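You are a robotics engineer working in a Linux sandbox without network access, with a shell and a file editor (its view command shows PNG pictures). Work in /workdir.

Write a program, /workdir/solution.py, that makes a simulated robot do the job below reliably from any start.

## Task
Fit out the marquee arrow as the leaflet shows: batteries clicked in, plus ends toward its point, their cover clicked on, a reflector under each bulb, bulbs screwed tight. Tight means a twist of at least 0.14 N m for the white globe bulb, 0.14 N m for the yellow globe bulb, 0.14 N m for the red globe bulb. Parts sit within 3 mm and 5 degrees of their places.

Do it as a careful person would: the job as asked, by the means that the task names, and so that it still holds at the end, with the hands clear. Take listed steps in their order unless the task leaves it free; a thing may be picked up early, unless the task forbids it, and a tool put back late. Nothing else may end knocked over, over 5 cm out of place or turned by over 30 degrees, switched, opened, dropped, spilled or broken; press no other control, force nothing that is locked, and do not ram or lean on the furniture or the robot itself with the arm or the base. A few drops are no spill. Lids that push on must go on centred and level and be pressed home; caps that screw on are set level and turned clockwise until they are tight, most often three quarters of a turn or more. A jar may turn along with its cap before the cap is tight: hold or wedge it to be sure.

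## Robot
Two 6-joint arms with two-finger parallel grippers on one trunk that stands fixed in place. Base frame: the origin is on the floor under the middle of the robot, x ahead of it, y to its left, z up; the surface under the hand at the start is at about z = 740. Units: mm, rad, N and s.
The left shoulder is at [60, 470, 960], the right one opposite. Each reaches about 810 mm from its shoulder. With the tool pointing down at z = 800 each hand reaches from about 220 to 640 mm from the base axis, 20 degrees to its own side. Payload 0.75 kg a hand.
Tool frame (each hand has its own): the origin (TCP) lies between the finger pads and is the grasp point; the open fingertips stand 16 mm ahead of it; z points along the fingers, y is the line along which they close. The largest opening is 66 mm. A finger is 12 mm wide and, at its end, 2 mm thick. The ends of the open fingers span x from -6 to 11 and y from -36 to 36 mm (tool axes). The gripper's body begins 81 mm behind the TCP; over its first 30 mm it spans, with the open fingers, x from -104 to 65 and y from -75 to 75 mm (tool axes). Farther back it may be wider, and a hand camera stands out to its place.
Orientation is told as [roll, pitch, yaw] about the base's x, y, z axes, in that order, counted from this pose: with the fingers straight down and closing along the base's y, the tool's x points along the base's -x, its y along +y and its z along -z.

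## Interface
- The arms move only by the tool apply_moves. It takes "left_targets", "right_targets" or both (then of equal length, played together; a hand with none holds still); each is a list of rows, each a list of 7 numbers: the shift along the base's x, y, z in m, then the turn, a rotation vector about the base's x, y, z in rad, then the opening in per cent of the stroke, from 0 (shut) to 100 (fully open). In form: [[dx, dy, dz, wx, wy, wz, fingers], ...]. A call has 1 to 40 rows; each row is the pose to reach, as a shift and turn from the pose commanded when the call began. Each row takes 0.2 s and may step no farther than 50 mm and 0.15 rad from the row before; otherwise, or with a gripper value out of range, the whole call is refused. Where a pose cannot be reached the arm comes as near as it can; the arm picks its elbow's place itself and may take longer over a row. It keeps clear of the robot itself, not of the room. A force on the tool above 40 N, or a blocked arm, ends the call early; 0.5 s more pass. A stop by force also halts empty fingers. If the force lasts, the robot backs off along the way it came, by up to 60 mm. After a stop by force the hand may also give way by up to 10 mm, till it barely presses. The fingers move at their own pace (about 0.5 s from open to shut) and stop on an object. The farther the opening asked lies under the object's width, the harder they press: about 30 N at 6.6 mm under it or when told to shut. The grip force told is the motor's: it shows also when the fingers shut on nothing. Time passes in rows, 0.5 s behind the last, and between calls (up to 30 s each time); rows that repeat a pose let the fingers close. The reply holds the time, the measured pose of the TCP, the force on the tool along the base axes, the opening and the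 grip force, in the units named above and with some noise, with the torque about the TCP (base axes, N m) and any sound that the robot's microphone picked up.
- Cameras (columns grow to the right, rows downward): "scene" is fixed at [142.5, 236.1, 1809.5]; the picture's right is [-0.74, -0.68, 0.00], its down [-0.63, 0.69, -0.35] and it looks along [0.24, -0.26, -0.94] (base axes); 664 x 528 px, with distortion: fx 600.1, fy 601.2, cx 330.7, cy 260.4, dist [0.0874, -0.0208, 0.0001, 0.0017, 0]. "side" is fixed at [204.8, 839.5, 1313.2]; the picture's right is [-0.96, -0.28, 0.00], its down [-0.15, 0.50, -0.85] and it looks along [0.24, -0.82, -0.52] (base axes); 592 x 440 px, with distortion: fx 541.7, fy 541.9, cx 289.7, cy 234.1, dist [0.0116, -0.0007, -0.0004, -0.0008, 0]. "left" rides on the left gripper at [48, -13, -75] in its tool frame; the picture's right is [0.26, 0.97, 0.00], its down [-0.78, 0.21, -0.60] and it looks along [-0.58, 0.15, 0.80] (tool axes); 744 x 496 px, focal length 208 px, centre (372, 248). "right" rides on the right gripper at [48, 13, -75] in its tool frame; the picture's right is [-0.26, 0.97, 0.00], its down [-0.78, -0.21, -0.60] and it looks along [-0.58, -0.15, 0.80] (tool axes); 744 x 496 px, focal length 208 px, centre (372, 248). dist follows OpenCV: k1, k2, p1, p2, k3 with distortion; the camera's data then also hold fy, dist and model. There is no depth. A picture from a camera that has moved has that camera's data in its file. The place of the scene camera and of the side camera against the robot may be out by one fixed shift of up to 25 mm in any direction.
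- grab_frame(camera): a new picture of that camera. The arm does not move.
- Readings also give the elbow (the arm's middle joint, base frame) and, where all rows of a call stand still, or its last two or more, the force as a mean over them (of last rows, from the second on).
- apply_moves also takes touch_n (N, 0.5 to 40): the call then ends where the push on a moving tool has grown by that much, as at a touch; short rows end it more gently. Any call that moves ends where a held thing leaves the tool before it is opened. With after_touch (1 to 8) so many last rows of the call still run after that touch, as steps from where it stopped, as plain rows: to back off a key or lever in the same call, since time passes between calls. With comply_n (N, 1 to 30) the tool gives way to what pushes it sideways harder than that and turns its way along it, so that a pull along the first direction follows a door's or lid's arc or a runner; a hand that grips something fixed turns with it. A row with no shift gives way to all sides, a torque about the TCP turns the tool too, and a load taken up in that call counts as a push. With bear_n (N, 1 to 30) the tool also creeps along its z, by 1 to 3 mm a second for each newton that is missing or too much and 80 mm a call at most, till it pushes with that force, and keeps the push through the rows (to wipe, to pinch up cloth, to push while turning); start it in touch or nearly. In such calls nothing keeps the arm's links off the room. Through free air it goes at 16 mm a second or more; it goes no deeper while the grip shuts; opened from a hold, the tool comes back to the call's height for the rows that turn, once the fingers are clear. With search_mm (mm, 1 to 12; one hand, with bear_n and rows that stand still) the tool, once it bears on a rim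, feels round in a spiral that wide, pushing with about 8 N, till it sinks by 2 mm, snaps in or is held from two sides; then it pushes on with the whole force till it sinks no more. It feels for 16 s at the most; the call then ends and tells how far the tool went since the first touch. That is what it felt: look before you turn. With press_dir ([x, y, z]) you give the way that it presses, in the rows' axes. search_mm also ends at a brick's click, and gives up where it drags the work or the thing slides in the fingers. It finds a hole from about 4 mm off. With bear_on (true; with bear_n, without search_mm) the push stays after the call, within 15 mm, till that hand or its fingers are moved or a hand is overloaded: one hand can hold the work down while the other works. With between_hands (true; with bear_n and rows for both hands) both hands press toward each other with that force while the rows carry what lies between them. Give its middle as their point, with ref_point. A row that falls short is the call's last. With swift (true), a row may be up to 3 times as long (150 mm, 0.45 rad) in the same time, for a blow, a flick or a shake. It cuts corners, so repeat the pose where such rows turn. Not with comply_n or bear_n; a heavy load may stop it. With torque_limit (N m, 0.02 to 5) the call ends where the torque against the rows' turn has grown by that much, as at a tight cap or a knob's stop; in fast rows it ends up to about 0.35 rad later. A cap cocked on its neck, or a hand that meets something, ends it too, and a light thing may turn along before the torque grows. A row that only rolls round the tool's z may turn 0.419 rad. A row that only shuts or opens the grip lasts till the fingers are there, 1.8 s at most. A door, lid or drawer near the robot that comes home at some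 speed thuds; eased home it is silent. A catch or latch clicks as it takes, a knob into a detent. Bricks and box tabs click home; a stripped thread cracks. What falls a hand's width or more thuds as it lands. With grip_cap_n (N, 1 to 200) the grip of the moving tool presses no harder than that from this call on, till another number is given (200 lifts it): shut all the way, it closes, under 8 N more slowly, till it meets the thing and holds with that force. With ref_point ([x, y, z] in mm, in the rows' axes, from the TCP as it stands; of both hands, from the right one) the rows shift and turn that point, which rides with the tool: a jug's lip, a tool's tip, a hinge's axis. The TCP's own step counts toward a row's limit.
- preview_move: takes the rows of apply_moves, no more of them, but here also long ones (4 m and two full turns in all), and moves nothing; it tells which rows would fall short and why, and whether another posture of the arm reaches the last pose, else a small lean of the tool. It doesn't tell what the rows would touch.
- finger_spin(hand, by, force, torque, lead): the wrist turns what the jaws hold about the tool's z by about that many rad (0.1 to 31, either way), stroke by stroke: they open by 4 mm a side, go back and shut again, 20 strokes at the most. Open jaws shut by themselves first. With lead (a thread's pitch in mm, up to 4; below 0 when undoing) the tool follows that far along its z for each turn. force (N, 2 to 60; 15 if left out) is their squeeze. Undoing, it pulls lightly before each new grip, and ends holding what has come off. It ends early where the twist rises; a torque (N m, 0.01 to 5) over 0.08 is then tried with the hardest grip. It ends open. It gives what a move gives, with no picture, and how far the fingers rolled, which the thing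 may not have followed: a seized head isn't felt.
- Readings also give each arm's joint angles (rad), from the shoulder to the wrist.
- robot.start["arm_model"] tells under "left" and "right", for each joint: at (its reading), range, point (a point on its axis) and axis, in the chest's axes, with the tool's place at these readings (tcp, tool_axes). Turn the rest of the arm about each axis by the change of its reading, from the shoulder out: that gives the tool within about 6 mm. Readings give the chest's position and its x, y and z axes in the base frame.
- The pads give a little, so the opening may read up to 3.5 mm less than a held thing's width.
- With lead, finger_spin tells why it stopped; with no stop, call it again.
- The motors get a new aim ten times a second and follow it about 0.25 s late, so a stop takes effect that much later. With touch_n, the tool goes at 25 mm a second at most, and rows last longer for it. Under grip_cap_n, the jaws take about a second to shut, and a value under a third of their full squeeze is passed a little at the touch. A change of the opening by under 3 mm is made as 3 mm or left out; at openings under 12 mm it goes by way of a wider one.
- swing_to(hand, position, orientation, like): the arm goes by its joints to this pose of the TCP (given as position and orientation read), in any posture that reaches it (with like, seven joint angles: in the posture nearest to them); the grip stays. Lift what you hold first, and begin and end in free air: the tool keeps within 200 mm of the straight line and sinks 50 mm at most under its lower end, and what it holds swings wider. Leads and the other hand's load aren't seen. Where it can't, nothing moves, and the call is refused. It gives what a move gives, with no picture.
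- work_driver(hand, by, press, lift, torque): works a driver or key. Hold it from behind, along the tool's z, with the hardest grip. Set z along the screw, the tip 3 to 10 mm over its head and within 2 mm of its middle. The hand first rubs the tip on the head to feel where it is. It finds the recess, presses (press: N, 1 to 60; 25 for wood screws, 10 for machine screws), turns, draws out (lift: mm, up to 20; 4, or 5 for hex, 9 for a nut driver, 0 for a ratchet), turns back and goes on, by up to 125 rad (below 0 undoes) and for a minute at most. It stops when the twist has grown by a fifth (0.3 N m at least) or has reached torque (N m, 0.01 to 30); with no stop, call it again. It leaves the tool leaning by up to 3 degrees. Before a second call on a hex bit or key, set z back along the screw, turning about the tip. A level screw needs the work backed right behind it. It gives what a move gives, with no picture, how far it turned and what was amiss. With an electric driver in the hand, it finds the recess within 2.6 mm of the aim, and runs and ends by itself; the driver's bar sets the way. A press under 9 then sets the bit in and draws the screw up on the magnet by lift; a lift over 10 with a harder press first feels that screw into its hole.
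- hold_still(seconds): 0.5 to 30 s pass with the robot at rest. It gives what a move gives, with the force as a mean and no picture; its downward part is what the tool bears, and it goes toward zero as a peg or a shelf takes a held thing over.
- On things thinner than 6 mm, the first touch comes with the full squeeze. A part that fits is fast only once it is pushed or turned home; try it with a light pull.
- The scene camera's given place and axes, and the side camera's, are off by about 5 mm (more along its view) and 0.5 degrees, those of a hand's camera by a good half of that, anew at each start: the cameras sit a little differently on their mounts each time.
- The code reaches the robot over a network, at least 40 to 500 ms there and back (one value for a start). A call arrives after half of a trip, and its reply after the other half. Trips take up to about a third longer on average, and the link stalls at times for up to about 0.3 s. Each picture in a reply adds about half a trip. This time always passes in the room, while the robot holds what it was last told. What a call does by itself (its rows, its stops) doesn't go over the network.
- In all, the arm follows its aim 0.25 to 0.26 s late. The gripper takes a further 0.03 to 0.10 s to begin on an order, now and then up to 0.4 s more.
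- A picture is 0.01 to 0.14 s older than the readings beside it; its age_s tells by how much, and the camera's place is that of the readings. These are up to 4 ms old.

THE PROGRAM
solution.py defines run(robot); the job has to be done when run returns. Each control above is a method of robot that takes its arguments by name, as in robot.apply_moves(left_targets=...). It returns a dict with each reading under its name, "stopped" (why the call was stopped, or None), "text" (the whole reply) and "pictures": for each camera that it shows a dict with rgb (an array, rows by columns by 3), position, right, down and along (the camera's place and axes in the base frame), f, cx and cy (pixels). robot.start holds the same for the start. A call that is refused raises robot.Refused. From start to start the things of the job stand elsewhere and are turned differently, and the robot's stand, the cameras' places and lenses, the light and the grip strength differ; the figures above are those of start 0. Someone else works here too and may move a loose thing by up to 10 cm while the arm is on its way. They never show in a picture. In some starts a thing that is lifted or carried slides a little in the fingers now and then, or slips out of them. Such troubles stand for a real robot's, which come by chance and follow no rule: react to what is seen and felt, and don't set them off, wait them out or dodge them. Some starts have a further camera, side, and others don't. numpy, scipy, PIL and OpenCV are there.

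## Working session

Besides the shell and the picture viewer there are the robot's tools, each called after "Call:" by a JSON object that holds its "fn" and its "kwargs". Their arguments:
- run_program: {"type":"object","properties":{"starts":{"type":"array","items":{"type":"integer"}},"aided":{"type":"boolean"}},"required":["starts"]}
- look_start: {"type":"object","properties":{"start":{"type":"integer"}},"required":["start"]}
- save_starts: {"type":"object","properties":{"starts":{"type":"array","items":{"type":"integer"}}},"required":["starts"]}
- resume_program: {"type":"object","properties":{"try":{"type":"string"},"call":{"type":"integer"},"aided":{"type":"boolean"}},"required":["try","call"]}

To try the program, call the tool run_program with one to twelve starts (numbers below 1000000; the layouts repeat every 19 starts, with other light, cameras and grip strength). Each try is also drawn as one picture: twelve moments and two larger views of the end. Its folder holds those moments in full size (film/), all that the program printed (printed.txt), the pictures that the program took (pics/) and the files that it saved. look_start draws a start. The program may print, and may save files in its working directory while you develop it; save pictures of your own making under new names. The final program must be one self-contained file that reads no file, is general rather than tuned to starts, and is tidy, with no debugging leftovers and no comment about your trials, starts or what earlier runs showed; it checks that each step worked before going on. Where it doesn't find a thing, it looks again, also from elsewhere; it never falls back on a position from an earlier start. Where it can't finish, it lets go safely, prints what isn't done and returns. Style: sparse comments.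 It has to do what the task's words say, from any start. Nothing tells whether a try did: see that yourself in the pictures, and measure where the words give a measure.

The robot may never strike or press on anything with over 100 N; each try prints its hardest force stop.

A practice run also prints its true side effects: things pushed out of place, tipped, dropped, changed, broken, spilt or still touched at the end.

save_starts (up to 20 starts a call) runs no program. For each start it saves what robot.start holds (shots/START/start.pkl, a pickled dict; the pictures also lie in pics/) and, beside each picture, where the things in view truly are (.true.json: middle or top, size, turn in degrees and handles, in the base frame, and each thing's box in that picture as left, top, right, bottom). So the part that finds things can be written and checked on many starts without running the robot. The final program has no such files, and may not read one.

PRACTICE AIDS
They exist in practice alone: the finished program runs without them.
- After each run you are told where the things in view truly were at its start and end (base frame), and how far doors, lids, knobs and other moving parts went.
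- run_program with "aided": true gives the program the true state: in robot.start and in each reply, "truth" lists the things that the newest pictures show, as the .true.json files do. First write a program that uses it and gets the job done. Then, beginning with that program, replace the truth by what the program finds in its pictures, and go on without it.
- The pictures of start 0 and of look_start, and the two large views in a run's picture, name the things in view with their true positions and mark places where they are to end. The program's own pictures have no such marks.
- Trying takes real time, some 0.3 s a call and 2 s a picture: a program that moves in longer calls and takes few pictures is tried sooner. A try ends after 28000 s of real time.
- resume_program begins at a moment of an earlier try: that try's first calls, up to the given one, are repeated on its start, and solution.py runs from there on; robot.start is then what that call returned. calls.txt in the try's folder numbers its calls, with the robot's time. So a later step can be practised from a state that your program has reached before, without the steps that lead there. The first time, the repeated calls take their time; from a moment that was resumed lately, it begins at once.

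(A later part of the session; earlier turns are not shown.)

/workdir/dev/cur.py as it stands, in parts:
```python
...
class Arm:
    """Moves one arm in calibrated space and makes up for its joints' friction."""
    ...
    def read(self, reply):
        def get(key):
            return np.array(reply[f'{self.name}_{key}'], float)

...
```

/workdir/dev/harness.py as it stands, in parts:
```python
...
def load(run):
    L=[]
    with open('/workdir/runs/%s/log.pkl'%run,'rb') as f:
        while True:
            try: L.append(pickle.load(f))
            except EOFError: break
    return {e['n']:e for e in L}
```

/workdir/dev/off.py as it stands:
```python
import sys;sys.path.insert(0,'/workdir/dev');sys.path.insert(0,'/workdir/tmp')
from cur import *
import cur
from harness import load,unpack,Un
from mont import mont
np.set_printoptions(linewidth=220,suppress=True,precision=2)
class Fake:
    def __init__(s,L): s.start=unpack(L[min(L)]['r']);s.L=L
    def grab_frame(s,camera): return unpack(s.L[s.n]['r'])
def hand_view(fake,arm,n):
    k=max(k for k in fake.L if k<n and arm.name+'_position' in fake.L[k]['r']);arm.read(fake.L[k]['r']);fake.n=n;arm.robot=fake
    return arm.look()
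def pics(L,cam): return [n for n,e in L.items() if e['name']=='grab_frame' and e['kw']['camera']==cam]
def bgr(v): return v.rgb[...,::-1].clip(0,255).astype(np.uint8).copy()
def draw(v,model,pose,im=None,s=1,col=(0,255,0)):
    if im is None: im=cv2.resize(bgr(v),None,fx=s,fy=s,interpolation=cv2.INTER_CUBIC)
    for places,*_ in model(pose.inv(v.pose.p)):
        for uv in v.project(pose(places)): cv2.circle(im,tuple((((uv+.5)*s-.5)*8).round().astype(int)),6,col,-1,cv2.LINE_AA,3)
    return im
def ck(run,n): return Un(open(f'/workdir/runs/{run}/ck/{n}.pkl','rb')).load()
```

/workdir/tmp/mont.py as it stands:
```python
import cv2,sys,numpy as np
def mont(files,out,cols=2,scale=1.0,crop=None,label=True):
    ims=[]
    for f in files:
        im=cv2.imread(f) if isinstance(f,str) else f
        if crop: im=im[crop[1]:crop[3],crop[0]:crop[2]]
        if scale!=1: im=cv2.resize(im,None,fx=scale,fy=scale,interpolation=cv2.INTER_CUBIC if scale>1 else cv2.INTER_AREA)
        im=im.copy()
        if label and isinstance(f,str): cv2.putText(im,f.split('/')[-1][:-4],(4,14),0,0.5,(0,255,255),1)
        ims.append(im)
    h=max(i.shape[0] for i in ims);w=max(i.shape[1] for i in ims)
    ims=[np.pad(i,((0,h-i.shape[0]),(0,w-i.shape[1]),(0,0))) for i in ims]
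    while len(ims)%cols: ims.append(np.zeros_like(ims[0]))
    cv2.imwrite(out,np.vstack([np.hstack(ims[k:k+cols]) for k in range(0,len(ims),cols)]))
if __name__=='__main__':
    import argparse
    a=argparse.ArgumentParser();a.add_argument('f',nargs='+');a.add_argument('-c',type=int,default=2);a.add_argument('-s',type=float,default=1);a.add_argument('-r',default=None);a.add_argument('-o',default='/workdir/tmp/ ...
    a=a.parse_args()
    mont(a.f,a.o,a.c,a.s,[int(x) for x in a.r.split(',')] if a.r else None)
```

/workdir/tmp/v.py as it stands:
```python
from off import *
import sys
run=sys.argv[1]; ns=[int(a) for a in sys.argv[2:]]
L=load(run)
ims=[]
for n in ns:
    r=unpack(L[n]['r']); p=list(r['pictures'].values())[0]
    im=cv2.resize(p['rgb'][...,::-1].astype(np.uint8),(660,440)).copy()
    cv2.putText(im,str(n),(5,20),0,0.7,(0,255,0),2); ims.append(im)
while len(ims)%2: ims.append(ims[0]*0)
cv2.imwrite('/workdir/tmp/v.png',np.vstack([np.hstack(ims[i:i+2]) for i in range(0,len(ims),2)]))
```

Call:
{"fn": "run_program", "kwargs": {"starts": [132,133,134,135,136,137,138,139,140,141,142,143], "aided": true}}

```text
start 132: the program ran to its end; ended at 1270 s after 835 calls; force stops 0; side effects: none; picture: runs/048_start132/film.png
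truly, at the start (base frame, mm): red marquee arrow middle [453.0, -77.0, 752.0], turned -91.0 degrees; silver reflector middle [376.0, 377.0, 752.0], turned 84.0 degrees; silver reflector middle [367.0, 299.0, 752.0], turned 84.0 degrees; silver reflector middle [359.0, 222.0, 752.0], turned 84.0 degrees; silver reflector middle [467.0, 292.0, 752.0], turned -139.0 degrees; silver reflector middle [485.0, 216.0, 752.0], turned 163.0 degrees; green battery middle [291.0, 378.0, 751.0], turned -96.0 degrees; green battery middle [283.0, 309.0, 751.0], turned 84.0 degrees; green battery middle [275.0, 239.0, 751.0], turned -96.0 degrees; battery cover middle [308.0, -358.0, 754.0], turned -48.0 degrees; white globe bulb middle [388.0, -445.0, 775.0], turned 90.0 degrees; white globe bulb middle [560.0, -434.0, 755.0], turned -75.0 degrees; yellow globe bulb middle [478.0, -479.0, 775.0], turned 90.0 degrees; yellow globe bulb middle [388.0, -365.0, 775.0], turned 90.0 degrees; red globe bulb middle [478.0, -405.0, 775.0], turned 90.0 degrees; bulb tray middle [388.0, -405.0, 749.0], turned -90.0 degrees
truly, at the end (base frame, mm): red marquee arrow middle [437.0, -63.0, 752.0], turned -96.0 degrees; silver reflector middle [476.0, -124.0, 753.0], turned 129.0 degrees; silver reflector middle [444.0, 5.0, 753.0], turned 87.0 degrees; silver reflector middle [437.0, -64.0, 753.0], turned 66.0 degrees; silver reflector middle [386.0, -114.0, 753.0], turned -76.0 degrees; silver reflector middle [425.0, -174.0, 753.0], turned 170.0 degrees; green battery middle [452.0, 74.0, 756.0], turned -97.0 degrees; green battery middle [470.0, 72.0, 757.0], turned -97.0 degrees; green battery middle [434.0, 76.0, 757.0], turned -97.0 degrees; battery cover middle [452.0, 74.0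, 769.0], turned 84.0 degrees; white globe bulb middle [444.0, 5.0, 781.0], turned 3.0 degrees; white globe bulb middle [437.0, -65.0, 781.0], turned -114.0 degrees; yellow globe bulb middle [475.0, -123.0, 781.0], turned 7.0 degrees; yellow globe bulb middle [386.0, -114.0, 781.0], turned -7.0 degrees; red globe bulb middle [424.0, -174.0, 781.0], turned 7.0 degrees; bulb tray middle [386.0, -405.0, 749.0], turned -90.0 degrees
Trying again: stopped in row 6 (left hand): the held thing left the tool; the commanded pose is now the measured one

start 133: the program ran to its end; ended at 1262 s after 822 calls; force stops 0; side effects: none; picture: runs/048_start133/film.png
truly, at the start (base frame, mm): red marquee arrow middle [523.0, -23.0, 752.0], turned -95.0 degrees; silver reflector middle [457.0, 395.0, 752.0], turned 90.0 degrees; silver reflector middle [457.0, 317.0, 752.0], turned 90.0 degrees; silver reflector middle [458.0, 239.0, 752.0], turned 90.0 degrees; silver reflector middle [573.0, 343.0, 752.0], turned 12.0 degrees; silver reflector middle [587.0, 251.0, 752.0], turned -27.0 degrees; green battery middle [372.0, 386.0, 751.0], turned -90.0 degrees; green battery middle [372.0, 316.0, 751.0], turned 90.0 degrees; green battery middle [373.0, 246.0, 751.0], turned -90.0 degrees; battery cover middle [401.0, -355.0, 754.0], turned -90.0 degrees; white globe bulb middle [488.0, -395.0, 775.0], turned 90.0 degrees; white globe bulb middle [690.0, -273.0, 755.0], turned 143.0 degrees; yellow globe bulb middle [578.0, -429.0, 775.0], turned 90.0 degrees; yellow globe bulb middle [488.0, -315.0, 775.0], turned 90.0 degrees; red globe bulb middle [578.0, -355.0, 775.0], turned 90.0 degrees; reflector tray middle [482.0, 317.0, 746.0], turned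 -90.0 degrees
truly, at the end (base frame, mm): red marquee arrow middle [503.0, -10.0, 752.0], turned -84.0 degrees; silver reflector middle [494.0, 57.0, 753.0], turned 28.0 degrees; silver reflector middle [502.0, -12.0, 753.0], turned -34.0 degrees; silver reflector middle [553.0, -61.0, 753.0], turned -83.0 degrees; silver reflector middle [465.0, -71.0, 753.0], turned -91.0 degrees; silver reflector middle [514.0, -122.0, 753.0], turned 179.0 degrees; green battery middle [487.0, 127.0, 756.0], turned -84.0 degrees; green battery middle [505.0, 129.0, 756.0], turned -83.0 degrees; green battery middle [469.0, 125.0, 756.0], turned -84.0 degrees; battery cover middle [487.0, 127.0, 769.0], turned 96.0 degrees; white globe bulb middle [503.0, -12.0, 781.0], turned -93.0 degrees; white globe bulb middle [495.0, 57.0, 781.0], turned -156.0 degrees; yellow globe bulb middle [553.0, -61.0, 781.0], turned -84.0 degrees; yellow globe bulb middle [464.0, -71.0, 781.0], turned -103.0 degrees; red globe bulb middle [515.0, -122.0, 781.0], turned -104.0 degrees; bulb tray middle [486.0, -355.0, 749.0], turned -90.0 degrees

start 134: the program ran to its end; ended at 1245 s after 765 calls; force stops 1, the hardest at 43 N; side effects: none; picture: runs/048_start134/film.png
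truly, at the start (base frame, mm): red marquee arrow middle [446.0, 20.0, 752.0], turned -93.0 degrees; silver reflector middle [363.0, 443.0, 752.0], turned 90.0 degrees; silver reflector middle [363.0, 365.0, 752.0], turned 90.0 degrees; silver reflector middle [363.0, 287.0, 752.0], turned 90.0 degrees; silver reflector middle [482.0, 427.0, 752.0], turned -34.0 degrees; silver reflector middle [458.0, 323.0, 752.0], turned 90.0 degrees; green battery middle [278.0, 435.0, 751.0], turned -90.0 degrees; green battery middle [278.0, 365.0, 751.0], turned 90.0 degrees; green battery middle [278.0, 295.0, 751.0], turned -90.0 degrees; battery cover middle [301.0, -305.0, 754.0], turned -90.0 degrees; white globe bulb middle [388.0, -345.0, 775.0], turned 90.0 degrees; white globe bulb middle [478.0, -231.0, 775.0], turned 90.0 degrees; yellow globe bulb middle [478.0, -379.0, 775.0], turned 90.0 degrees; yellow globe bulb middle [388.0, -265.0, 775.0], turned 90.0 degrees; red globe bulb middle [543.0, -223.0, 755.0], turned 168.0 degrees; reflector tray middle [388.0, 365.0, 746.0], turned -90.0 degrees
truly, at the end (base frame, mm): red marquee arrow middle [432.0, 24.0, 752.0], turned -102.0 degrees; silver reflector middle [447.0, 90.0, 753.0], turned -172.0 degrees; silver reflector middle [431.0, 22.0, 753.0], turned 156.0 degrees; silver reflector middle [464.0, -41.0, 753.0], turned -102.0 degrees; silver reflector middle [408.0, -86.0, 753.0], turned -37.0 degrees; silver reflector middle [376.0, -22.0, 753.0], turned 157.0 degrees; green battery middle [460.0, 159.0, 756.0], turned -102.0 degrees; green battery middle [478.0, 155.0, 756.0], turned -103.0 degrees; green battery middle [442.0, 162.0, 756.0], turned -102.0 degrees; battery cover middle [460.0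, 159.0, 769.0], turned -101.0 degrees; white globe bulb middle [431.0, 22.0, 781.0], turned 28.0 degrees; white globe bulb middle [446.0, 90.0, 781.0], turned 9.0 degrees; yellow globe bulb middle [464.0, -41.0, 781.0], turned 40.0 degrees; yellow globe bulb middle [376.0, -22.0, 781.0], turned 28.0 degrees; red globe bulb middle [409.0, -86.0, 781.0], turned 72.0 degrees; reflector tray middle [387.0, 365.0, 746.0], turned -90.0 degrees
Trying again: stopped in row 2 (right hand): the force on the tool passed its limit at 43 N (the readings are from after the stop); the commanded pose is now the measured one

start 135: the program ran to its end; ended at 1282 s after 745 calls; force stops 0; side effects: none; picture: runs/048_start135/film.png
truly, at the start (base frame, mm): red marquee arrow middle [457.0, 23.0, 752.0], turned -178.0 degrees; silver reflector middle [420.0, 406.0, 752.0], turned 90.0 degrees; silver reflector middle [420.0, 328.0, 752.0], turned 90.0 degrees; silver reflector middle [419.0, 250.0, 752.0], turned 90.0 degrees; silver reflector middle [515.0, 369.0, 752.0], turned 90.0 degrees; silver reflector middle [559.0, 291.0, 752.0], turned -156.0 degrees; green battery middle [335.0, 398.0, 751.0], turned -90.0 degrees; green battery middle [335.0, 328.0, 751.0], turned 90.0 degrees; green battery middle [334.0, 258.0, 751.0], turned -90.0 degrees; battery cover middle [359.0, -311.0, 754.0], turned -117.0 degrees; white globe bulb middle [447.0, -393.0, 775.0], turned 91.0 degrees; white globe bulb middle [572.0, -274.0, 773.0], turned -58.0 degrees; yellow globe bulb middle [538.0, -425.0, 775.0], turned 91.0 degrees; yellow globe bulb middle [446.0, -313.0, 775.0], turned 91.0 degrees; red globe bulb middle [537.0, -351.0, 775.0],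 turned 91.0 degrees; bulb tray middle [447.0, -353.0, 749.0], turned -89.0 degrees
truly, at the end (base frame, mm): red marquee arrow middle [434.0, 18.0, 752.0], turned 179.0 degrees; silver reflector middle [502.0, 16.0, 753.0], turned 117.0 degrees; silver reflector middle [432.0, 17.0, 753.0], turned 78.0 degrees; silver reflector middle [377.0, -26.0, 753.0], turned -179.0 degrees; silver reflector middle [378.0, 64.0, 753.0], turned 90.0 degrees; silver reflector middle [322.0, 20.0, 753.0], turned -134.0 degrees; green battery middle [572.0, 15.0, 756.0], turned 179.0 degrees; green battery middle [571.0, -3.0, 756.0], turned 179.0 degrees; green battery middle [572.0, 33.0, 756.0], turned 179.0 degrees; battery cover middle [572.0, 15.0, 769.0], turned 179.0 degrees; white globe bulb middle [432.0, 18.0, 781.0], turned -39.0 degrees; white globe bulb middle [502.0, 17.0, 781.0], turned 151.0 degrees; yellow globe bulb middle [377.0, -26.0, 781.0], turned -30.0 degrees; yellow globe bulb middle [379.0, 64.0, 781.0], turned -37.0 degrees; red globe bulb middle [322.0, 21.0, 781.0], turned -20.0 degrees; bulb tray middle [444.0, -353.0, 749.0], turned -89.0 degrees
Trying again: the base of a bulb is not seen

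start 136: the program ran to its end; ended at 1165 s after 758 calls; force stops 0; side effects: none; picture: runs/048_start136/film.png
truly, at the start (base frame, mm): red marquee arrow middle [463.0, -20.0, 752.0], turned -90.0 degrees; silver reflector middle [440.0, 422.0, 752.0], turned 80.0 degrees; silver reflector middle [426.0, 345.0, 752.0], turned 80.0 degrees; silver reflector middle [413.0, 268.0, 752.0], turned 80.0 degrees; silver reflector middle [527.0, 370.0, 752.0], turned 80.0 degrees; silver reflector middle [513.0, 287.0, 752.0], turned 80.0 degrees; green battery middle [355.0, 429.0, 751.0], turned -100.0 degrees; green battery middle [343.0, 360.0, 751.0], turned 80.0 degrees; green battery middle [330.0, 291.0, 751.0], turned -100.0 degrees; battery cover middle [350.0, -353.0, 754.0], turned -89.0 degrees; white globe bulb middle [437.0, -392.0, 775.0], turned 91.0 degrees; white globe bulb middle [649.0, -269.0, 755.0], turned -109.0 degrees; yellow globe bulb middle [528.0, -424.0, 775.0], turned 91.0 degrees; yellow globe bulb middle [436.0, -312.0, 775.0], turned 91.0 degrees; red globe bulb middle [526.0, -350.0, 775.0], turned 91.0 degrees; bulb tray middle [436.0, -352.0, 749.0], turned -89.0 degrees
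truly, at the end (base frame, mm): red marquee arrow middle [444.0, -18.0, 752.0], turned -83.0 degrees; silver reflector middle [434.0, 49.0, 753.0], turned -92.0 degrees; silver reflector middle [444.0, -20.0, 753.0], turned -31.0 degrees; silver reflector middle [496.0, -67.0, 753.0], turned 108.0 degrees; silver reflector middle [407.0, -80.0, 753.0], turned -11.0 degrees; silver reflector middle [459.0, -129.0, 753.0], turned 158.0 degrees; green battery middle [426.0, 119.0, 756.0], turned -83.0 degrees; green battery middle [444.0, 121.0, 756.0], turned -83.0 degrees; green battery middle [408.0, 116.0, 756.0], turned -83.0 degrees; battery cover middle [426.0, 119.0, 769.0], turned 97.0 degrees; white globe bulb middle [444.0, -20.0, 781.0], turned -81.0 degrees; white globe bulb middle [435.0, 49.0, 781.0], turned 80.0 degrees; yellow globe bulb middle [496.0, -68.0, 781.0], turned -91.0 degrees; yellow globe bulb middle [406.0, -79.0, 781.0], turned -101.0 degrees; red globe bulb middle [458.0, -129.0, 781.0], turned -100.0 degrees; bulb tray middle [436.0, -352.0, 749.0], turned -89.0 degrees

start 137: the program ran to its end; ended at 1146 s after 717 calls; force stops 0; side effects: none; picture: runs/048_start137/film.png
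truly, at the start (base frame, mm): red marquee arrow middle [413.0, -20.0, 752.0], turned -90.0 degrees; silver reflector middle [366.0, 392.0, 752.0], turned 90.0 degrees; silver reflector middle [365.0, 314.0, 752.0], turned 90.0 degrees; silver reflector middle [365.0, 236.0, 752.0], turned 90.0 degrees; silver reflector middle [498.0, 343.0, 752.0], turned -150.0 degrees; silver reflector middle [460.0, 271.0, 752.0], turned 90.0 degrees; green battery middle [281.0, 384.0, 751.0], turned -90.0 degrees; green battery middle [280.0, 314.0, 751.0], turned 90.0 degrees; green battery middle [280.0, 244.0, 751.0], turned -90.0 degrees; battery cover middle [317.0, -327.0, 754.0], turned -80.0 degrees; white globe bulb middle [388.0, -395.0, 775.0], turned 90.0 degrees; white globe bulb middle [550.0, -263.0, 755.0], turned 94.0 degrees; yellow globe bulb middle [478.0, -429.0, 775.0], turned 90.0 degrees; yellow globe bulb middle [388.0, -315.0, 775.0], turned 90.0 degrees; red globe bulb middle [627.0, -331.0, 762.0], turned 160.0 degrees; reflector tray middle [390.0, 314.0, 746.0], turned -90.0 degrees
truly, at the end (base frame, mm): red marquee arrow middle [400.0, -26.0, 752.0], turned -84.0 degrees; silver reflector middle [400.0, -28.0, 753.0], turned 25.0 degrees; silver reflector middle [393.0, 42.0, 753.0], turned -5.0 degrees; silver reflector middle [451.0, -76.0, 753.0], turned 95.0 degrees; silver reflector middle [362.0, -86.0, 753.0], turned 104.0 degrees; silver reflector middle [412.0, -137.0, 753.0], turned 65.0 degrees; green battery middle [386.0, 111.0, 756.0], turned -84.0 degrees; green battery middle [404.0, 113.0, 756.0], turned -85.0 degrees; green battery middle [368.0, 110.0, 757.0], turned -84.0 degrees; battery cover middle [386.0, 111.0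, 769.0], turned 96.0 degrees; white globe bulb middle [393.0, 42.0, 781.0], turned -74.0 degrees; white globe bulb middle [400.0, -28.0, 781.0], turned -179.0 degrees; yellow globe bulb middle [451.0, -77.0, 781.0], turned -94.0 degrees; yellow globe bulb middle [361.0, -86.0, 781.0], turned -104.0 degrees; red globe bulb middle [412.0, -137.0, 781.0], turned 152.0 degrees; bulb tray middle [388.0, -355.0, 749.0], turned -90.0 degrees

start 138: the program ran to its end; ended at 1204 s after 714 calls; force stops 0; side effects: none; picture: runs/048_start138/film.png
truly, at the start (base frame, mm): red marquee arrow middle [418.0, -21.0, 752.0], turned -89.0 degrees; silver reflector middle [363.0, 393.0, 752.0], turned 90.0 degrees; silver reflector middle [363.0, 315.0, 752.0], turned 90.0 degrees; silver reflector middle [363.0, 237.0, 752.0], turned 90.0 degrees; silver reflector middle [497.0, 364.0, 752.0], turned -142.0 degrees; silver reflector middle [491.0, 253.0, 752.0], turned -152.0 degrees; green battery middle [278.0, 385.0, 751.0], turned -90.0 degrees; green battery middle [278.0, 315.0, 751.0], turned 90.0 degrees; green battery middle [278.0, 245.0, 751.0], turned -90.0 degrees; battery cover middle [338.0, -360.0, 754.0], turned -87.0 degrees; white globe bulb middle [427.0, -395.0, 775.0], turned 93.0 degrees; white globe bulb middle [345.0, -291.0, 759.0], turned -74.0 degrees; yellow globe bulb middle [519.0, -423.0, 775.0], turned 93.0 degrees; yellow globe bulb middle [422.0, -315.0, 775.0], turned 93.0 degrees; red globe bulb middle [515.0, -349.0, 775.0], turned 93.0 degrees; bulb tray middle [425.0, -355.0, 749.0], turned -87.0 degrees
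truly, at the end (base frame, mm): red marquee arrow middle [402.0, -24.0, 752.0], turned -90.0 degrees; silver reflector middle [402.0, 45.0, 753.0], turned 60.0 degrees; silver reflector middle [403.0, -27.0, 753.0], turned 16.0 degrees; silver reflector middle [447.0, -79.0, 753.0], turned 98.0 degrees; silver reflector middle [358.0, -81.0, 753.0], turned 139.0 degrees; silver reflector middle [403.0, -136.0, 753.0], turned 175.0 degrees; green battery middle [401.0, 114.0, 756.0], turned -90.0 degrees; green battery middle [419.0, 114.0, 756.0], turned -90.0 degrees; green battery middle [383.0, 114.0, 756.0], turned -90.0 degrees; battery cover middle [401.0, 114.0, 769.0], turned -90.0 degrees; white globe bulb middle [401.0, 44.0, 781.0], turned -45.0 degrees; white globe bulb middle [402.0, -26.0, 781.0], turned 152.0 degrees; yellow globe bulb middle [447.0, -80.0, 781.0], turned -45.0 degrees; yellow globe bulb middle [357.0, -81.0, 781.0], turned -67.0 degrees; red globe bulb middle [403.0, -136.0, 781.0], turned -60.0 degrees; orange t-shirt middle [547.0, -640.0, 775.0], its own corners (two of the hem, then the upper outer ends) [[467.0, -635.0, 742.0], [542.0, -617.0, 741.0], [564.0, -738.0, 741.0], [487.0, -567.0, 743.0]], the middle of its top edge [639.0, -692.0, 742.0], 17% lying open

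start 139: the program ran to its end; ended at 1442 s after 793 calls; force stops 0; side effects: none; picture: runs/048_start139/film.png
truly, at the start (base frame, mm): red marquee arrow middle [514.0, 31.0, 752.0], turned -92.0 degrees; silver reflector middle [410.0, 490.0, 752.0], turned 96.0 degrees; silver reflector middle [417.0, 412.0, 752.0], turned 96.0 degrees; silver reflector middle [425.0, 335.0, 752.0], turned 96.0 degrees; silver reflector middle [508.0, 463.0, 752.0], turned 96.0 degrees; silver reflector middle [516.0, 380.0, 752.0], turned 96.0 degrees; green battery middle [326.0, 474.0, 751.0], turned -84.0 degrees; green battery middle [333.0, 404.0, 751.0], turned 96.0 degrees; green battery middle [340.0, 334.0, 751.0], turned -84.0 degrees; battery cover middle [366.0, -306.0, 754.0], turned -92.0 degrees; white globe bulb middle [451.0, -349.0, 775.0], turned 88.0 degrees; white globe bulb middle [622.0, -233.0, 766.0], turned -10.0 degrees; yellow globe bulb middle [539.0, -386.0, 775.0], turned 88.0 degrees; yellow globe bulb middle [454.0, -269.0, 775.0], turned 88.0 degrees; red globe bulb middle [487.0, -204.0, 776.0], turned 74.0 degrees; reflector tray middle [442.0, 415.0, 746.0], turned -84.0 degrees
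truly, at the end (base frame, mm): red marquee arrow middle [535.0, 15.0, 752.0], turned -97.0 degrees; silver reflector middle [544.0, 82.0, 753.0], turned -94.0 degrees; silver reflector middle [535.0, 12.0, 753.0], turned 158.0 degrees; silver reflector middle [572.0, -47.0, 753.0], turned -96.0 degrees; silver reflector middle [482.0, -34.0, 753.0], turned 147.0 degrees; silver reflector middle [520.0, -96.0, 753.0], turned 108.0 degrees; green battery middle [553.0, 152.0, 756.0], turned -97.0 degrees; green battery middle [571.0, 150.0, 756.0], turned -99.0 degrees; green battery middle [535.0, 154.0, 757.0], turned -99.0 degrees; battery cover middle [553.0, 152.0, 769.0], turned -98.0 degrees; white globe bulb middle [535.0, 13.0, 781.0], turned 21.0 degrees; white globe bulb middle [544.0, 82.0, 781.0], turned -94.0 degrees; yellow globe bulb middle [572.0, -46.0, 781.0], turned 41.0 degrees; yellow globe bulb middle [483.0, -35.0, 781.0], turned 31.0 degrees; red globe bulb middle [520.0, -96.0, 781.0], turned 6.0 degrees; reflector tray middle [442.0, 415.0, 746.0], turned -84.0 degrees

start 140: the program ran to its end; ended at 1338 s after 785 calls; force stops 0; side effects: none; picture: runs/048_start140/film.png
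truly, at the start (base frame, mm): red marquee arrow middle [431.0, 21.0, 752.0], turned -88.0 degrees; silver reflector middle [370.0, 454.0, 752.0], turned 88.0 degrees; silver reflector middle [368.0, 376.0, 752.0], turned 88.0 degrees; silver reflector middle [366.0, 298.0, 752.0], turned 88.0 degrees; silver reflector middle [498.0, 404.0, 752.0], turned 165.0 degrees; silver reflector middle [465.0, 320.0, 752.0], turned -173.0 degrees; green battery middle [285.0, 448.0, 751.0], turned -92.0 degrees; green battery middle [283.0, 378.0, 751.0], turned 88.0 degrees; green battery middle [281.0, 308.0, 751.0], turned -92.0 degrees; battery cover middle [285.0, -270.0, 754.0], turned 168.0 degrees; white globe bulb middle [383.0, -345.0, 775.0], turned 90.0 degrees; white globe bulb middle [648.0, -305.0, 755.0], turned 91.0 degrees; yellow globe bulb middle [473.0, -379.0, 775.0], turned 90.0 degrees; yellow globe bulb middle [383.0, -265.0, 775.0], turned 90.0 degrees; red globe bulb middle [555.0, -215.0, 755.0], turned 69.0 degrees; reflector tray middle [393.0, 375.0, 746.0], turned -92.0 degrees
truly, at the end (base frame, mm): red marquee arrow middle [401.0, 15.0, 752.0], turned -79.0 degrees; silver reflector middle [388.0, 81.0, 753.0], turned -80.0 degrees; silver reflector middle [456.0, -30.0, 753.0], turned 58.0 degrees; silver reflector middle [402.0, 13.0, 753.0], turned 24.0 degrees; silver reflector middle [424.0, -94.0, 753.0], turned 68.0 degrees; silver reflector middle [368.0, -49.0, 753.0], turned 88.0 degrees; green battery middle [356.0, 147.0, 756.0], turned -79.0 degrees; green battery middle [374.0, 150.0, 756.0], turned -79.0 degrees; green battery middle [392.0, 154.0, 756.0], turned -80.0 degrees; battery cover middle [374.0, 150.0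, 769.0], turned -79.0 degrees; white globe bulb middle [402.0, 13.0, 781.0], turned -98.0 degrees; white globe bulb middle [388.0, 82.0, 781.0], turned 35.0 degrees; yellow globe bulb middle [456.0, -31.0, 781.0], turned -88.0 degrees; yellow globe bulb middle [368.0, -49.0, 781.0], turned -98.0 degrees; red globe bulb middle [423.0, -95.0, 781.0], turned -51.0 degrees; reflector tray middle [392.0, 375.0, 746.0], turned -92.0 degrees

start 141: the program ran to its end; ended at 1400 s after 885 calls; force stops 0; side effects: none; picture: runs/048_start141/film.png
truly, at the start (base frame, mm): red marquee arrow middle [448.0, -83.0, 752.0], turned -166.0 degrees; silver reflector middle [419.0, 329.0, 752.0], turned 94.0 degrees; silver reflector middle [425.0, 251.0, 752.0], turned 94.0 degrees; silver reflector middle [430.0, 173.0, 752.0], turned 94.0 degrees; silver reflector middle [548.0, 322.0, 752.0], turned -94.0 degrees; silver reflector middle [564.0, 198.0, 752.0], turned -61.0 degrees; green battery middle [335.0, 315.0, 751.0], turned -86.0 degrees; green battery middle [340.0, 245.0, 751.0], turned 94.0 degrees; green battery middle [345.0, 175.0, 751.0], turned -86.0 degrees; battery cover middle [375.0, -371.0, 754.0], turned 37.0 degrees; white globe bulb middle [461.0, -449.0, 775.0], turned 97.0 degrees; white globe bulb middle [536.0, -325.0, 775.0], turned 97.0 degrees; yellow globe bulb middle [554.0, -472.0, 775.0], turned 97.0 degrees; yellow globe bulb middle [451.0, -370.0, 775.0], turned 97.0 degrees; red globe bulb middle [624.0, -284.0, 755.0], turned -1.0 degrees; bulb tray middle [456.0, -409.0, 749.0], turned -83.0 degrees
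truly, at the end (base frame, mm): red marquee arrow middle [435.0, -77.0, 752.0], turned -169.0 degrees; silver reflector middle [502.0, -64.0, 753.0], turned 16.0 degrees; silver reflector middle [434.0, -78.0, 753.0], turned 5.0 degrees; silver reflector middle [388.0, -133.0, 753.0], turned -105.0 degrees; silver reflector middle [371.0, -44.0, 753.0], turned -103.0 degrees; silver reflector middle [326.0, -99.0, 753.0], turned -90.0 degrees; green battery middle [571.0, -51.0, 756.0], turned -169.0 degrees; green battery middle [574.0, -69.0, 756.0], turned -170.0 degrees; green battery middle [567.0, -33.0, 757.0], turned -170.0 degrees; battery cover middle [571.0, -51.0, 769.0], turned 11.0 degrees; white globe bulb middle [433.0, -77.0, 781.0], turned -41.0 degrees; white globe bulb middle [502.0, -64.0, 781.0], turned -62.0 degrees; yellow globe bulb middle [389.0, -132.0, 781.0], turned -41.0 degrees; yellow globe bulb middle [372.0, -44.0, 781.0], turned -53.0 degrees; red globe bulb middle [325.0, -98.0, 781.0], turned -10.0 degrees; bulb tray middle [453.0, -410.0, 749.0], turned -83.0 degrees

start 142: the program ran to its end; ended at 1293 s after 762 calls; force stops 0; side effects: none; picture: runs/048_start142/film.png
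truly, at the start (base frame, mm): red marquee arrow middle [532.0, -72.0, 752.0], turned 87.0 degrees; silver reflector middle [475.0, 347.0, 752.0], turned 88.0 degrees; silver reflector middle [473.0, 269.0, 752.0], turned 88.0 degrees; silver reflector middle [470.0, 191.0, 752.0], turned 88.0 degrees; silver reflector middle [569.0, 308.0, 752.0], turned 88.0 degrees; silver reflector middle [588.0, 201.0, 752.0], turned -137.0 degrees; green battery middle [390.0, 341.0, 751.0], turned -92.0 degrees; green battery middle [388.0, 271.0, 751.0], turned 88.0 degrees; green battery middle [385.0, 201.0, 751.0], turned -92.0 degrees; battery cover middle [410.0, -401.0, 754.0], turned -91.0 degrees; white globe bulb middle [497.0, -443.0, 775.0], turned 89.0 degrees; white globe bulb middle [651.0, -500.0, 755.0], turned 166.0 degrees; yellow globe bulb middle [586.0, -479.0, 775.0], turned 89.0 degrees; yellow globe bulb middle [498.0, -363.0, 775.0], turned 89.0 degrees; red globe bulb middle [587.0, -405.0, 775.0], turned 89.0 degrees; bulb tray middle [497.0, -403.0, 749.0], turned -91.0 degrees
truly, at the end (base frame, mm): red marquee arrow middle [518.0, -62.0, 752.0], turned 97.0 degrees; silver reflector middle [525.0, -129.0, 753.0], turned -136.0 degrees; silver reflector middle [517.0, -60.0, 753.0], turned 144.0 degrees; silver reflector middle [467.0, -11.0, 753.0], turned 145.0 degrees; silver reflector middle [556.0, -1.0, 753.0], turned -8.0 degrees; silver reflector middle [505.0, 49.0, 753.0], turned 98.0 degrees; green battery middle [534.0, -199.0, 756.0], turned 97.0 degrees; green battery middle [516.0, -201.0, 756.0], turned 97.0 degrees; green battery middle [552.0, -197.0, 757.0], turned 97.0 degrees; battery cover middle [534.0, -199.0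, 769.0], turned -83.0 degrees; white globe bulb middle [526.0, -130.0, 781.0], turned -105.0 degrees; white globe bulb middle [517.0, -60.0, 781.0], turned -32.0 degrees; yellow globe bulb middle [466.0, -12.0, 781.0], turned -96.0 degrees; yellow globe bulb middle [556.0, -1.0, 781.0], turned -105.0 degrees; red globe bulb middle [504.0, 49.0, 781.0], turned -85.0 degrees; bulb tray middle [496.0, -403.0, 749.0], turned -91.0 degrees

start 143: the program ran to its end; ended at 1523 s after 896 calls; force stops 0; side effects: none; picture: runs/048_start143/film.png
truly, at the start (base frame, mm): red marquee arrow middle [575.0, 41.0, 752.0], turned -91.0 degrees; silver reflector middle [513.0, 443.0, 752.0], turned 90.0 degrees; silver reflector middle [513.0, 365.0, 752.0], turned 90.0 degrees; silver reflector middle [513.0, 287.0, 752.0], turned 90.0 degrees; silver reflector middle [608.0, 407.0, 752.0], turned 90.0 degrees; silver reflector middle [608.0, 323.0, 752.0], turned 90.0 degrees; green battery middle [428.0, 435.0, 751.0], turned -90.0 degrees; green battery middle [428.0, 365.0, 751.0], turned 90.0 degrees; green battery middle [428.0, 295.0, 751.0], turned -90.0 degrees; battery cover middle [463.0, -307.0, 754.0], turned -90.0 degrees; white globe bulb middle [538.0, -345.0, 775.0], turned 90.0 degrees; white globe bulb middle [523.0, -165.0, 766.0], turned 90.0 degrees; yellow globe bulb middle [628.0, -379.0, 775.0], turned 90.0 degrees; yellow globe bulb middle [538.0, -265.0, 775.0], turned 90.0 degrees; red globe bulb middle [628.0, -305.0, 775.0], turned 90.0 degrees; reflector tray middle [538.0, 365.0, 746.0], turned -90.0 degrees
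truly, at the end (base frame, mm): red marquee arrow middle [566.0, 29.0, 752.0], turned -85.0 degrees; silver reflector middle [559.0, 97.0, 753.0], turned 26.0 degrees; silver reflector middle [566.0, 26.0, 753.0], turned -2.0 degrees; silver reflector middle [615.0, -23.0, 753.0], turned 171.0 degrees; silver reflector middle [526.0, -31.0, 753.0], turned 145.0 degrees; silver reflector middle [575.0, -83.0, 753.0], turned 112.0 degrees; green battery middle [554.0, 167.0, 756.0], turned -85.0 degrees; green battery middle [572.0, 168.0, 756.0], turned -86.0 degrees; green battery middle [536.0, 165.0, 756.0], turned -85.0 degrees; battery cover middle [554.0, 167.0, 769.0], turned 94.0 degrees; white globe bulb middle [560.0, 97.0, 781.0], turned -135.0 degrees; white globe bulb middle [566.0, 27.0, 781.0], turned 80.0 degrees; yellow globe bulb middle [616.0, -23.0, 781.0], turned -35.0 degrees; yellow globe bulb middle [526.0, -30.0, 781.0], turned -36.0 degrees; red globe bulb middle [576.0, -82.0, 781.0], turned -45.0 degrees; reflector tray middle [537.0, 365.0, 746.0], turned -90.0 degrees
```

```bash
cd /workdir; for r in 134 135 132; do echo == $r; W=170 ./tt 048_start$r 12 14 | grep -v "listed\|trays" | cut -c1-190 | tail -28; done
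```

```text
== 134
[146] route [[450.44, 15.34, -1.63], [360.44, -34.66, -3.59]]
[146] pull left (array([-1.8 , -45.55, 25.]), 2.0000888986069337e-06) 37 37
[148] arrow [0.07 -0.34 0.04 0.48 -1.26 -0.62] 0.962 200
[151] pinch 2.9 [-0.35 0.65 -0.55] TRUE [447, 19, 752] y-93 t0 | [734, 23, 873] y-99 t0
[152] raise 6 3.04 [1.2 -1. -11.2]
[153] slid 6 [0.41 1.58 6.45 0.01 -0. 0.] [-8.1 10.9 -5.2] [0.3 -0.04 0.09] 2.9
[160] scene arrow [362. -32.49 2.69] 0.941 False had [361.03 -33.03 2.7] TRUE [358, -29, 752] y155 t0
[162] inspect cover [303.03 -307.69 744.1] [-0.02 0.04 1.] from [0.83 0.71 0.11] 0.868 59 TRUE [301, -305, 754] y-90 t0
[162] grasp [302.47 -303.68 770.96] slant 0.0433 axis in hand [-0. -0. -1.] True 10 24
[165] near [0.14 0.34 -0.45] 0.812 39
[167] stopped: stopped in row 2 (right hand): the force on the tool passed its limit at 43 N (the readings are from after the stop)
[167] TROUBLE stopped in row 2 (right hand): the force on the tool passed its limit at 43 N (the readings are from after the stop)
[170] scene arrow [362.02 -32.44 2.69] 0.941 False had [362. -32.49 2.69] TRUE [358, -29, 752] y155 t0
[172] inspect cover [312.89 -300.99 744.08] [-0.01 0.04 1.] from [0.78 0.77 0.08] 0.897 61 TRUE [311, -298, 754] y-90 t0
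[172] grasp [312.53 -296.99 770.95] slant 0.0399 axis in hand [0. 0. -1.] True 10 24
[175] near [0.34 0.01 -0.17] 0.816 40
[179] settled [-1.2 -0.06 -0.66]
[180] gripped 10.9 33 [-1.12 0.2 -0.57]
[182] held [2.55 0.19 26.75] [0. -0. -1.] moved [-0.67 1.34 0.3 1.82 -4.23 -1.94] 0.895 34
[184] held [3.35 0.08 24.23] [0.1 -0. -0.99] moved [0.79 -0.12 -2.52 -0.12 -100.58 -0.14] 0.826 38
[184] arrow [-0.19 -0.45 -0.42 0.86 0.77 -0.36] 0.831 69
[186] held [3.2 0.03 25.3] [0.1 0. -1.] moved [-0.14 -0.05 1.07 6.91 7.54 -2.25] 0.814 35
[186] arrow [0.15 0.09 -0. 0.63 -0.05 0.16] 0.873 69
[190] peck 0 [-1.54 -2.49 11.13] [12.2 9.6 -2.2]
[193] peck 1 [0.69 -0.9 3.4] [5.4 5.2 6.8]
== 135
[317] set [0.46 -0.67 0.55] [2.2 -0.8 1.7]
[321] arrow [-0.1 0. -0.1 -1.07 -1.09 0.29] 0.698 176
[321] seated reflector 4 [0.83 -0.21 -0.61 3.84 -0.89 0.01] 0.986 71 TRUE [274, 42, 753] y-169 t0
[321] checkpoint ('red bulb', 4)
[324] globe [539.41 -351.73 779.84] from [2.24 -2.33 -4.14] 0.944 34 TRUE [537, -351, 775] y91 t0
[324] axis [0.52 -0.03 -0.85] 148.5 5.46
[327] globe [538.47 -351.07 781.89] from [-0.94 0.66 2.05] 1 36 TRUE [537, -351, 775] y91 t0
[327] axis [-0.15 0.09 0.98] 10.3 3.53
[330] globe [539.07 -350.34 781.62] from [-0.34 1.39 1.78] 1 36 TRUE [537, -351, 775] y91 t0
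[330] axis [-0.15 0.09 0.98] 10.3 4.92
[333] globe [538.78 -351.95 782.6] from [-0.63 -0.22 2.76] 1 36 TRUE [537, -351, 775] y91 t0
[333] axis [-0.15 0.09 0.98] 10.3 4.92
[333] TROUBLE the base of a bulb is not seen
[336] scene arrow [367.31 -23.08 2.55] 0.912 False had [366.88 -22.3 2.55] TRUE [366, -20, 752] y146 t0
[338] globe [539.33 -351.69 780.51] from [2.2 -2.17 -3.48] 1 36 TRUE [537, -351, 775] y91 t0
[338] grasp [539.33 -351.69 785.51] slant 2e-06 axis in hand [0. 0. -1.] True 40 54
[341] near [0.03 0.28 1.18] 0.889 32
[342] settled [-0.04 -1.1 -0.34]
[343] gripped 36.9 13.3 [0.71 -0.06 -0.57]
[345] held [0.6 -0.05 4.6] [-0. 0. -1.] moved [-0.08 -0.28 0.18 -0. 0.01 0.] 1 23
[348] held [0.89 0.08 3.82] [-0. 0. -1.] moved [0.29 0.13 -0.78 0. 0.02 0.] 0.913 21
[348] arrow [-0.06 0.13 0.2 1.6 1.14 2.34] 0.713 82
[350] held [0.85 0.12 3.89] [-0. 0. -1.] moved [-0.04 0.03 0.07 -0. 0.01 -0.] 0.957 22
[350] arrow [0.53 0.37 0.05 1.04 1.09 -0.14] 0.693 70
[352] peck 0 [-0.23 0.47 8.74] [-0.2 -1.9 4.]
[355] turn 5.88 5.88 [-0.61 -1.12 -3.25] [-2.4 -7.8 6.4] [-0.02 0.02 0.09] 36.5
== 132
[232] press 16 [-0.7 0.16 1.91] [4.7 6.6 11.4] False
[233] press 20 [-0.41 0.16 1.71] [2.6 7.8 14.3] False
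[234] > heard: snap
[234] press 24 [-0.41 0.45 0.61] [4.6 10.6 17.1] True
[237] checkpoint ('reflector', 0)
[240] inspect reflector [379.25 373.31 744.31] [0. -0. 1.] from [-1.83 3.73 0.29] 1 54 TRUE [376, 377, 752] y84 t0
[240] grasp [380.56 371.1 768.3] slant 0.00346 axis in hand [-0. -0. -1.] True 48 62
[243] near [-0.09 -0.05 -0.45] 1 54
[244] settled [-0.81 0.25 -0.27]
[245] gripped 47 10.6 [0.81 0.59 -0.34]
[247] held [2.46 0.15 23.02] [0. -0. -1.] moved [-0.05 1.13 -0.63 1.52 -8.83 -0.04] 0.978 45
[248] stopped: stopped in row 6 (left hand): the held thing left the tool
[248] TROUBLE stopped in row 6 (left hand): the held thing left the tool
[251] scene arrow [300.84 -82.28 -1.45] 0.948 False had [300.53 -81.82 -1.45] TRUE [301, -80, 752] y-83 t0
[253] inspect reflector [369.74 294.22 744.44] [0. 0. 1.] from [-1.75 3.44 0.42] 0.981 53 TRUE [367, 298, 752] y83 t0
[253] grasp [370.21 291.76 768.44] slant 0.00127 axis in hand [-0. -0. -1.] True 48 62
[256] near [0.29 -0.06 -0.29] 0.981 53
[257] settled [-0.79 0.71 -0.39]
[258] gripped 46.2 10.6 [0.4 -0.4 -0.74]
[260] held [3.04 -0.02 22.99] [-0. -0. -1.] moved [-0.04 0.39 -0.26 -1.83 -7.22 -0.03] 0.957 44
[262] held [3.13 0.15 22.96] [-0. -0. -1.] moved [0.09 0.17 -0.03 1.43 2.8 -0.05] 0.935 43
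[262] arrow [-0.3 -0.35 0.03 0.01 0.38 -0.4] 0.854 175
[264] held [3.27 0.07 22.76] [-0. 0. -1.] moved [0.14 -0.09 -0.2 6.08 1.32 -0.1] 0.957 44
[264] arrow [0.07 0.04 0.1 0.04 -0.36 -0.19] 0.85 164
[268] peck 0 [1.69 1.18 17.52] [0.3 -1.2 5.1]
[273] peck 1 [0.49 0.64 13.91] [0.4 -0.9 1.3]
```

```bash
cd /workdir && cat > tmp/t134.py <<'E'
from off import *
L=load('048_start134');A=Arm(Fake(L),'right')
for n in range(161,181):
    r=L[n]['r'];kw=L[n]['kw']
    if 'right_position' in r and 'right_targets' in kw:
        A.read(r);t=kw.get('right_targets')
        print(n,round(r['time_s'],1),np.round(A.q,3).tolist(),r['right_position'],r['right_orientation'],r['right_wrist_force'],r['right_torque'],r['right_width'],len(t),np.round(np.array(t[-1])*[1e3,1e3,1e3,1,1,1,1],2))
for n in (162,165,170,172):
    T=L[n]['r']['truth'];T=T['things'] if isinstance(T,dict) else T
    print(n,[(t['name'][:9],t['centre'],t['yaw']) for t in T if 'tray' in t['name'] or 'cover' in t['name'] or 'globe' in t['name']])
E
./py tmp/t134.py; ./py tmp/v.py 048_start134 162 165 172 175
```

```text
161 259.9 [0.574, 0.135, 2.33, 0.08, 0.672, -1.026] [296.4, -305.2, 815.6] [0.024, -0.044, 1.537] [-5.0, -4.1, 1.5] [-0.09, 0.06, -0.04] 66.0 18 [  24.31  256.33 -188.32   -0.02   -0.06    1.72  100.  ]
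163 262.0 [0.607, 0.157, 2.311, 0.009, 0.681, -0.937] [298.5, -302.9, 812.7] [0.009, 0.0, 1.538] [-3.4, -3.9, 1.6] [0.02, 0.06, 0.03] 23.7 2 [ 0.8   2.31 -3.   -0.05 -0.02 -0.01 36.36]
164 263.1 [0.613, 0.248, 2.345, -0.002, 0.567, -0.926] [292.2, -306.8, 780.4] [0.014, 0.012, 1.541] [0.1, -0.1, 6.6] [-0.03, 0.06, -0.01] 23.7 2 [-11.    -8.09 -36.8   -0.02   0.02  -0.    36.36]
166 264.5 [0.614, 0.263, 2.325, -0.01, 0.552, -0.919] [300.5, -301.9, 779.3] [-0.005, 0.003, 1.541] [-11.6, -9.2, 29.7] [-0.28, -0.13, 0.04] 22.6 3 [13.13  8.9  -4.67  0.02 -0.03 -0.   36.36]
167 265.9 [0.616, 0.259, 2.329, -0.015, 0.536, -0.908] [302.2, -300.5, 779.8] [-0.019, -0.005, 1.536] [-0.5, 0.5, 6.5] [0.01, -0.14, -0.09] 23.4 2 [-8.23 -5.84 -5.74 -0.01  0.02 -0.   36.36]
168 266.9 [0.616, 0.176, 2.309, -0.006, 0.643, -0.922] [302.7, -299.2, 807.6] [-0.013, -0.005, 1.543] [-0.2, -0.2, -4.3] [0.02, -0.11, -0.07] 23.7 2 [ 4.25  4.84 35.58  0.02 -0.01  0.01 36.36]
169 271.2 [-0.434, -0.386, 2.162, 0.068, 1.373, -0.256] [278.2, -556.7, 999.7] [0.066, -0.009, -0.192] [-3.1, 2.6, -1.7] [-0.01, -0.05, 0.07] 23.7 18 [ -27.33 -265.65  187.51    0.09    0.08   -1.75   36.36]
171 282.4 [0.584, 0.156, 2.293, 0.074, 0.685, -1.033] [303.8, -297.5, 816.6] [0.019, -0.044, 1.559] [-4.4, -1.5, 1.6] [-0.05, 0.08, -0.01] 65.7 18 [  26.34  267.3  -186.14   -0.03   -0.07    1.77  100.  ]
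173 284.4 [0.609, 0.186, 2.268, 0.005, 0.698, -0.941] [307.5, -296.4, 812.2] [0.01, 0.003, 1.546] [-3.3, -3.2, 1.3] [0.03, -0.01, 0.05] 24.1 2 [ 2.93  0.59 -4.04 -0.05 -0.   -0.02 36.36]
174 285.4 [0.61, 0.283, 2.283, 0.005, 0.591, -0.939] [306.4, -297.1, 780.0] [0.014, 0.007, 1.545] [0.6, 0.7, 3.1] [-0.03, 0.06, 0.05] 24.1 2 [ -4.75  -6.14 -35.15  -0.01   0.01  -0.01  36.36]
176 286.7 [0.61, 0.309, 2.283, -0.005, 0.558, -0.925] [308.6, -297.0, 772.2] [0.005, 0.007, 1.539] [-3.7, -3.2, 2.7] [-0.02, 0.11, 0.01] 24.1 2 [ 8.69  4.95 -5.07  0.01 -0.02 -0.   36.36]
177 287.7 [0.609, 0.309, 2.282, 0.002, 0.558, -0.936] [308.5, -296.5, 772.2] [0.007, 0.004, 1.543] [-3.0, -1.9, 1.1] [0.07, -0.07, -0.04] 24.1 2 [-1.15 -0.09  0.12 -0.    0.01  0.01 36.36]
178 288.8 [0.609, 0.311, 2.282, 0.0, 0.558, -0.936] [308.5, -296.5, 771.8] [0.007, 0.005, 1.545] [-5.1, -2.3, 2.5] [-0.03, 0.02, -0.05] 24.1 2 [ 0.3   0.23  0.09 -0.    0.    0.   36.36]
179 289.8 [0.61, 0.311, 2.28, 0.0, 0.559, -0.936] [308.6, -296.1, 771.8] [0.007, 0.005, 1.546] [-3.6, -2.2, 1.1] [0.03, -0.03, -0.03] 24.1 2 [ 0.46 -0.01  0.23  0.    0.   -0.   36.36]
180 291.0 [0.61, 0.312, 2.279, 0.004, 0.561, -0.942] [308.7, -295.8, 771.9] [0.009, 0.004, 1.548] [-4.5, -2.0, 1.2] [0.04, -0.08, -0.04] 10.9 2 [0. 0. 0. 0. 0. 0. 0.]
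162 [('battery c', [301.0, -305.0, 754.0], -90.0), ('white glo', [388.0, -345.0, 775.0], 90.0), ('white glo', [478.0, -231.0, 775.0], 90.0), ('yellow gl', [478.0, -379.0, 775.0], 90.0), ('yellow gl', [388.0, -265.0, 775.0], 90.0), ('red globe', [543.0, -223.0, 755.0], 168.0), ('bulb tray', [388.0, -305.0, 749.0], -90.0)]
165 [('battery c', [301.0, -305.0, 754.0], -90.0), ('white glo', [388.0, -345.0, 775.0], 90.0), ('white glo', [478.0, -231.0, 775.0], 90.0), ('yellow gl', [478.0, -379.0, 775.0], 90.0), ('yellow gl', [388.0, -265.0, 775.0], 90.0), ('red globe', [543.0, -223.0, 755.0], 168.0), ('bulb tray', [388.0, -305.0, 749.0], -90.0)]
170 [('battery c', [311.0, -298.0, 754.0], -90.0), ('white glo', [388.0, -345.0, 775.0], 90.0), ('white glo', [478.0, -231.0, 775.0], 90.0), ('yellow gl', [478.0, -379.0, 775.0], 90.0), ('yellow gl', [388.0, -265.0, 775.0], 90.0), ('red globe', [543.0, -223.0, 755.0], 168.0), ('reflector', [387.0, 365.0, 746.0], -90.0)]
172 [('battery c', [311.0, -298.0, 754.0], -90.0), ('white glo', [388.0, -345.0, 775.0], 90.0), ('white glo', [478.0, -231.0, 775.0], 90.0), ('yellow gl', [478.0, -379.0, 775.0], 90.0), ('yellow gl', [388.0, -265.0, 775.0], 90.0), ('red globe', [543.0, -223.0, 755.0], 168.0), ('bulb tray', [388.0, -305.0, 749.0], -90.0)]
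```

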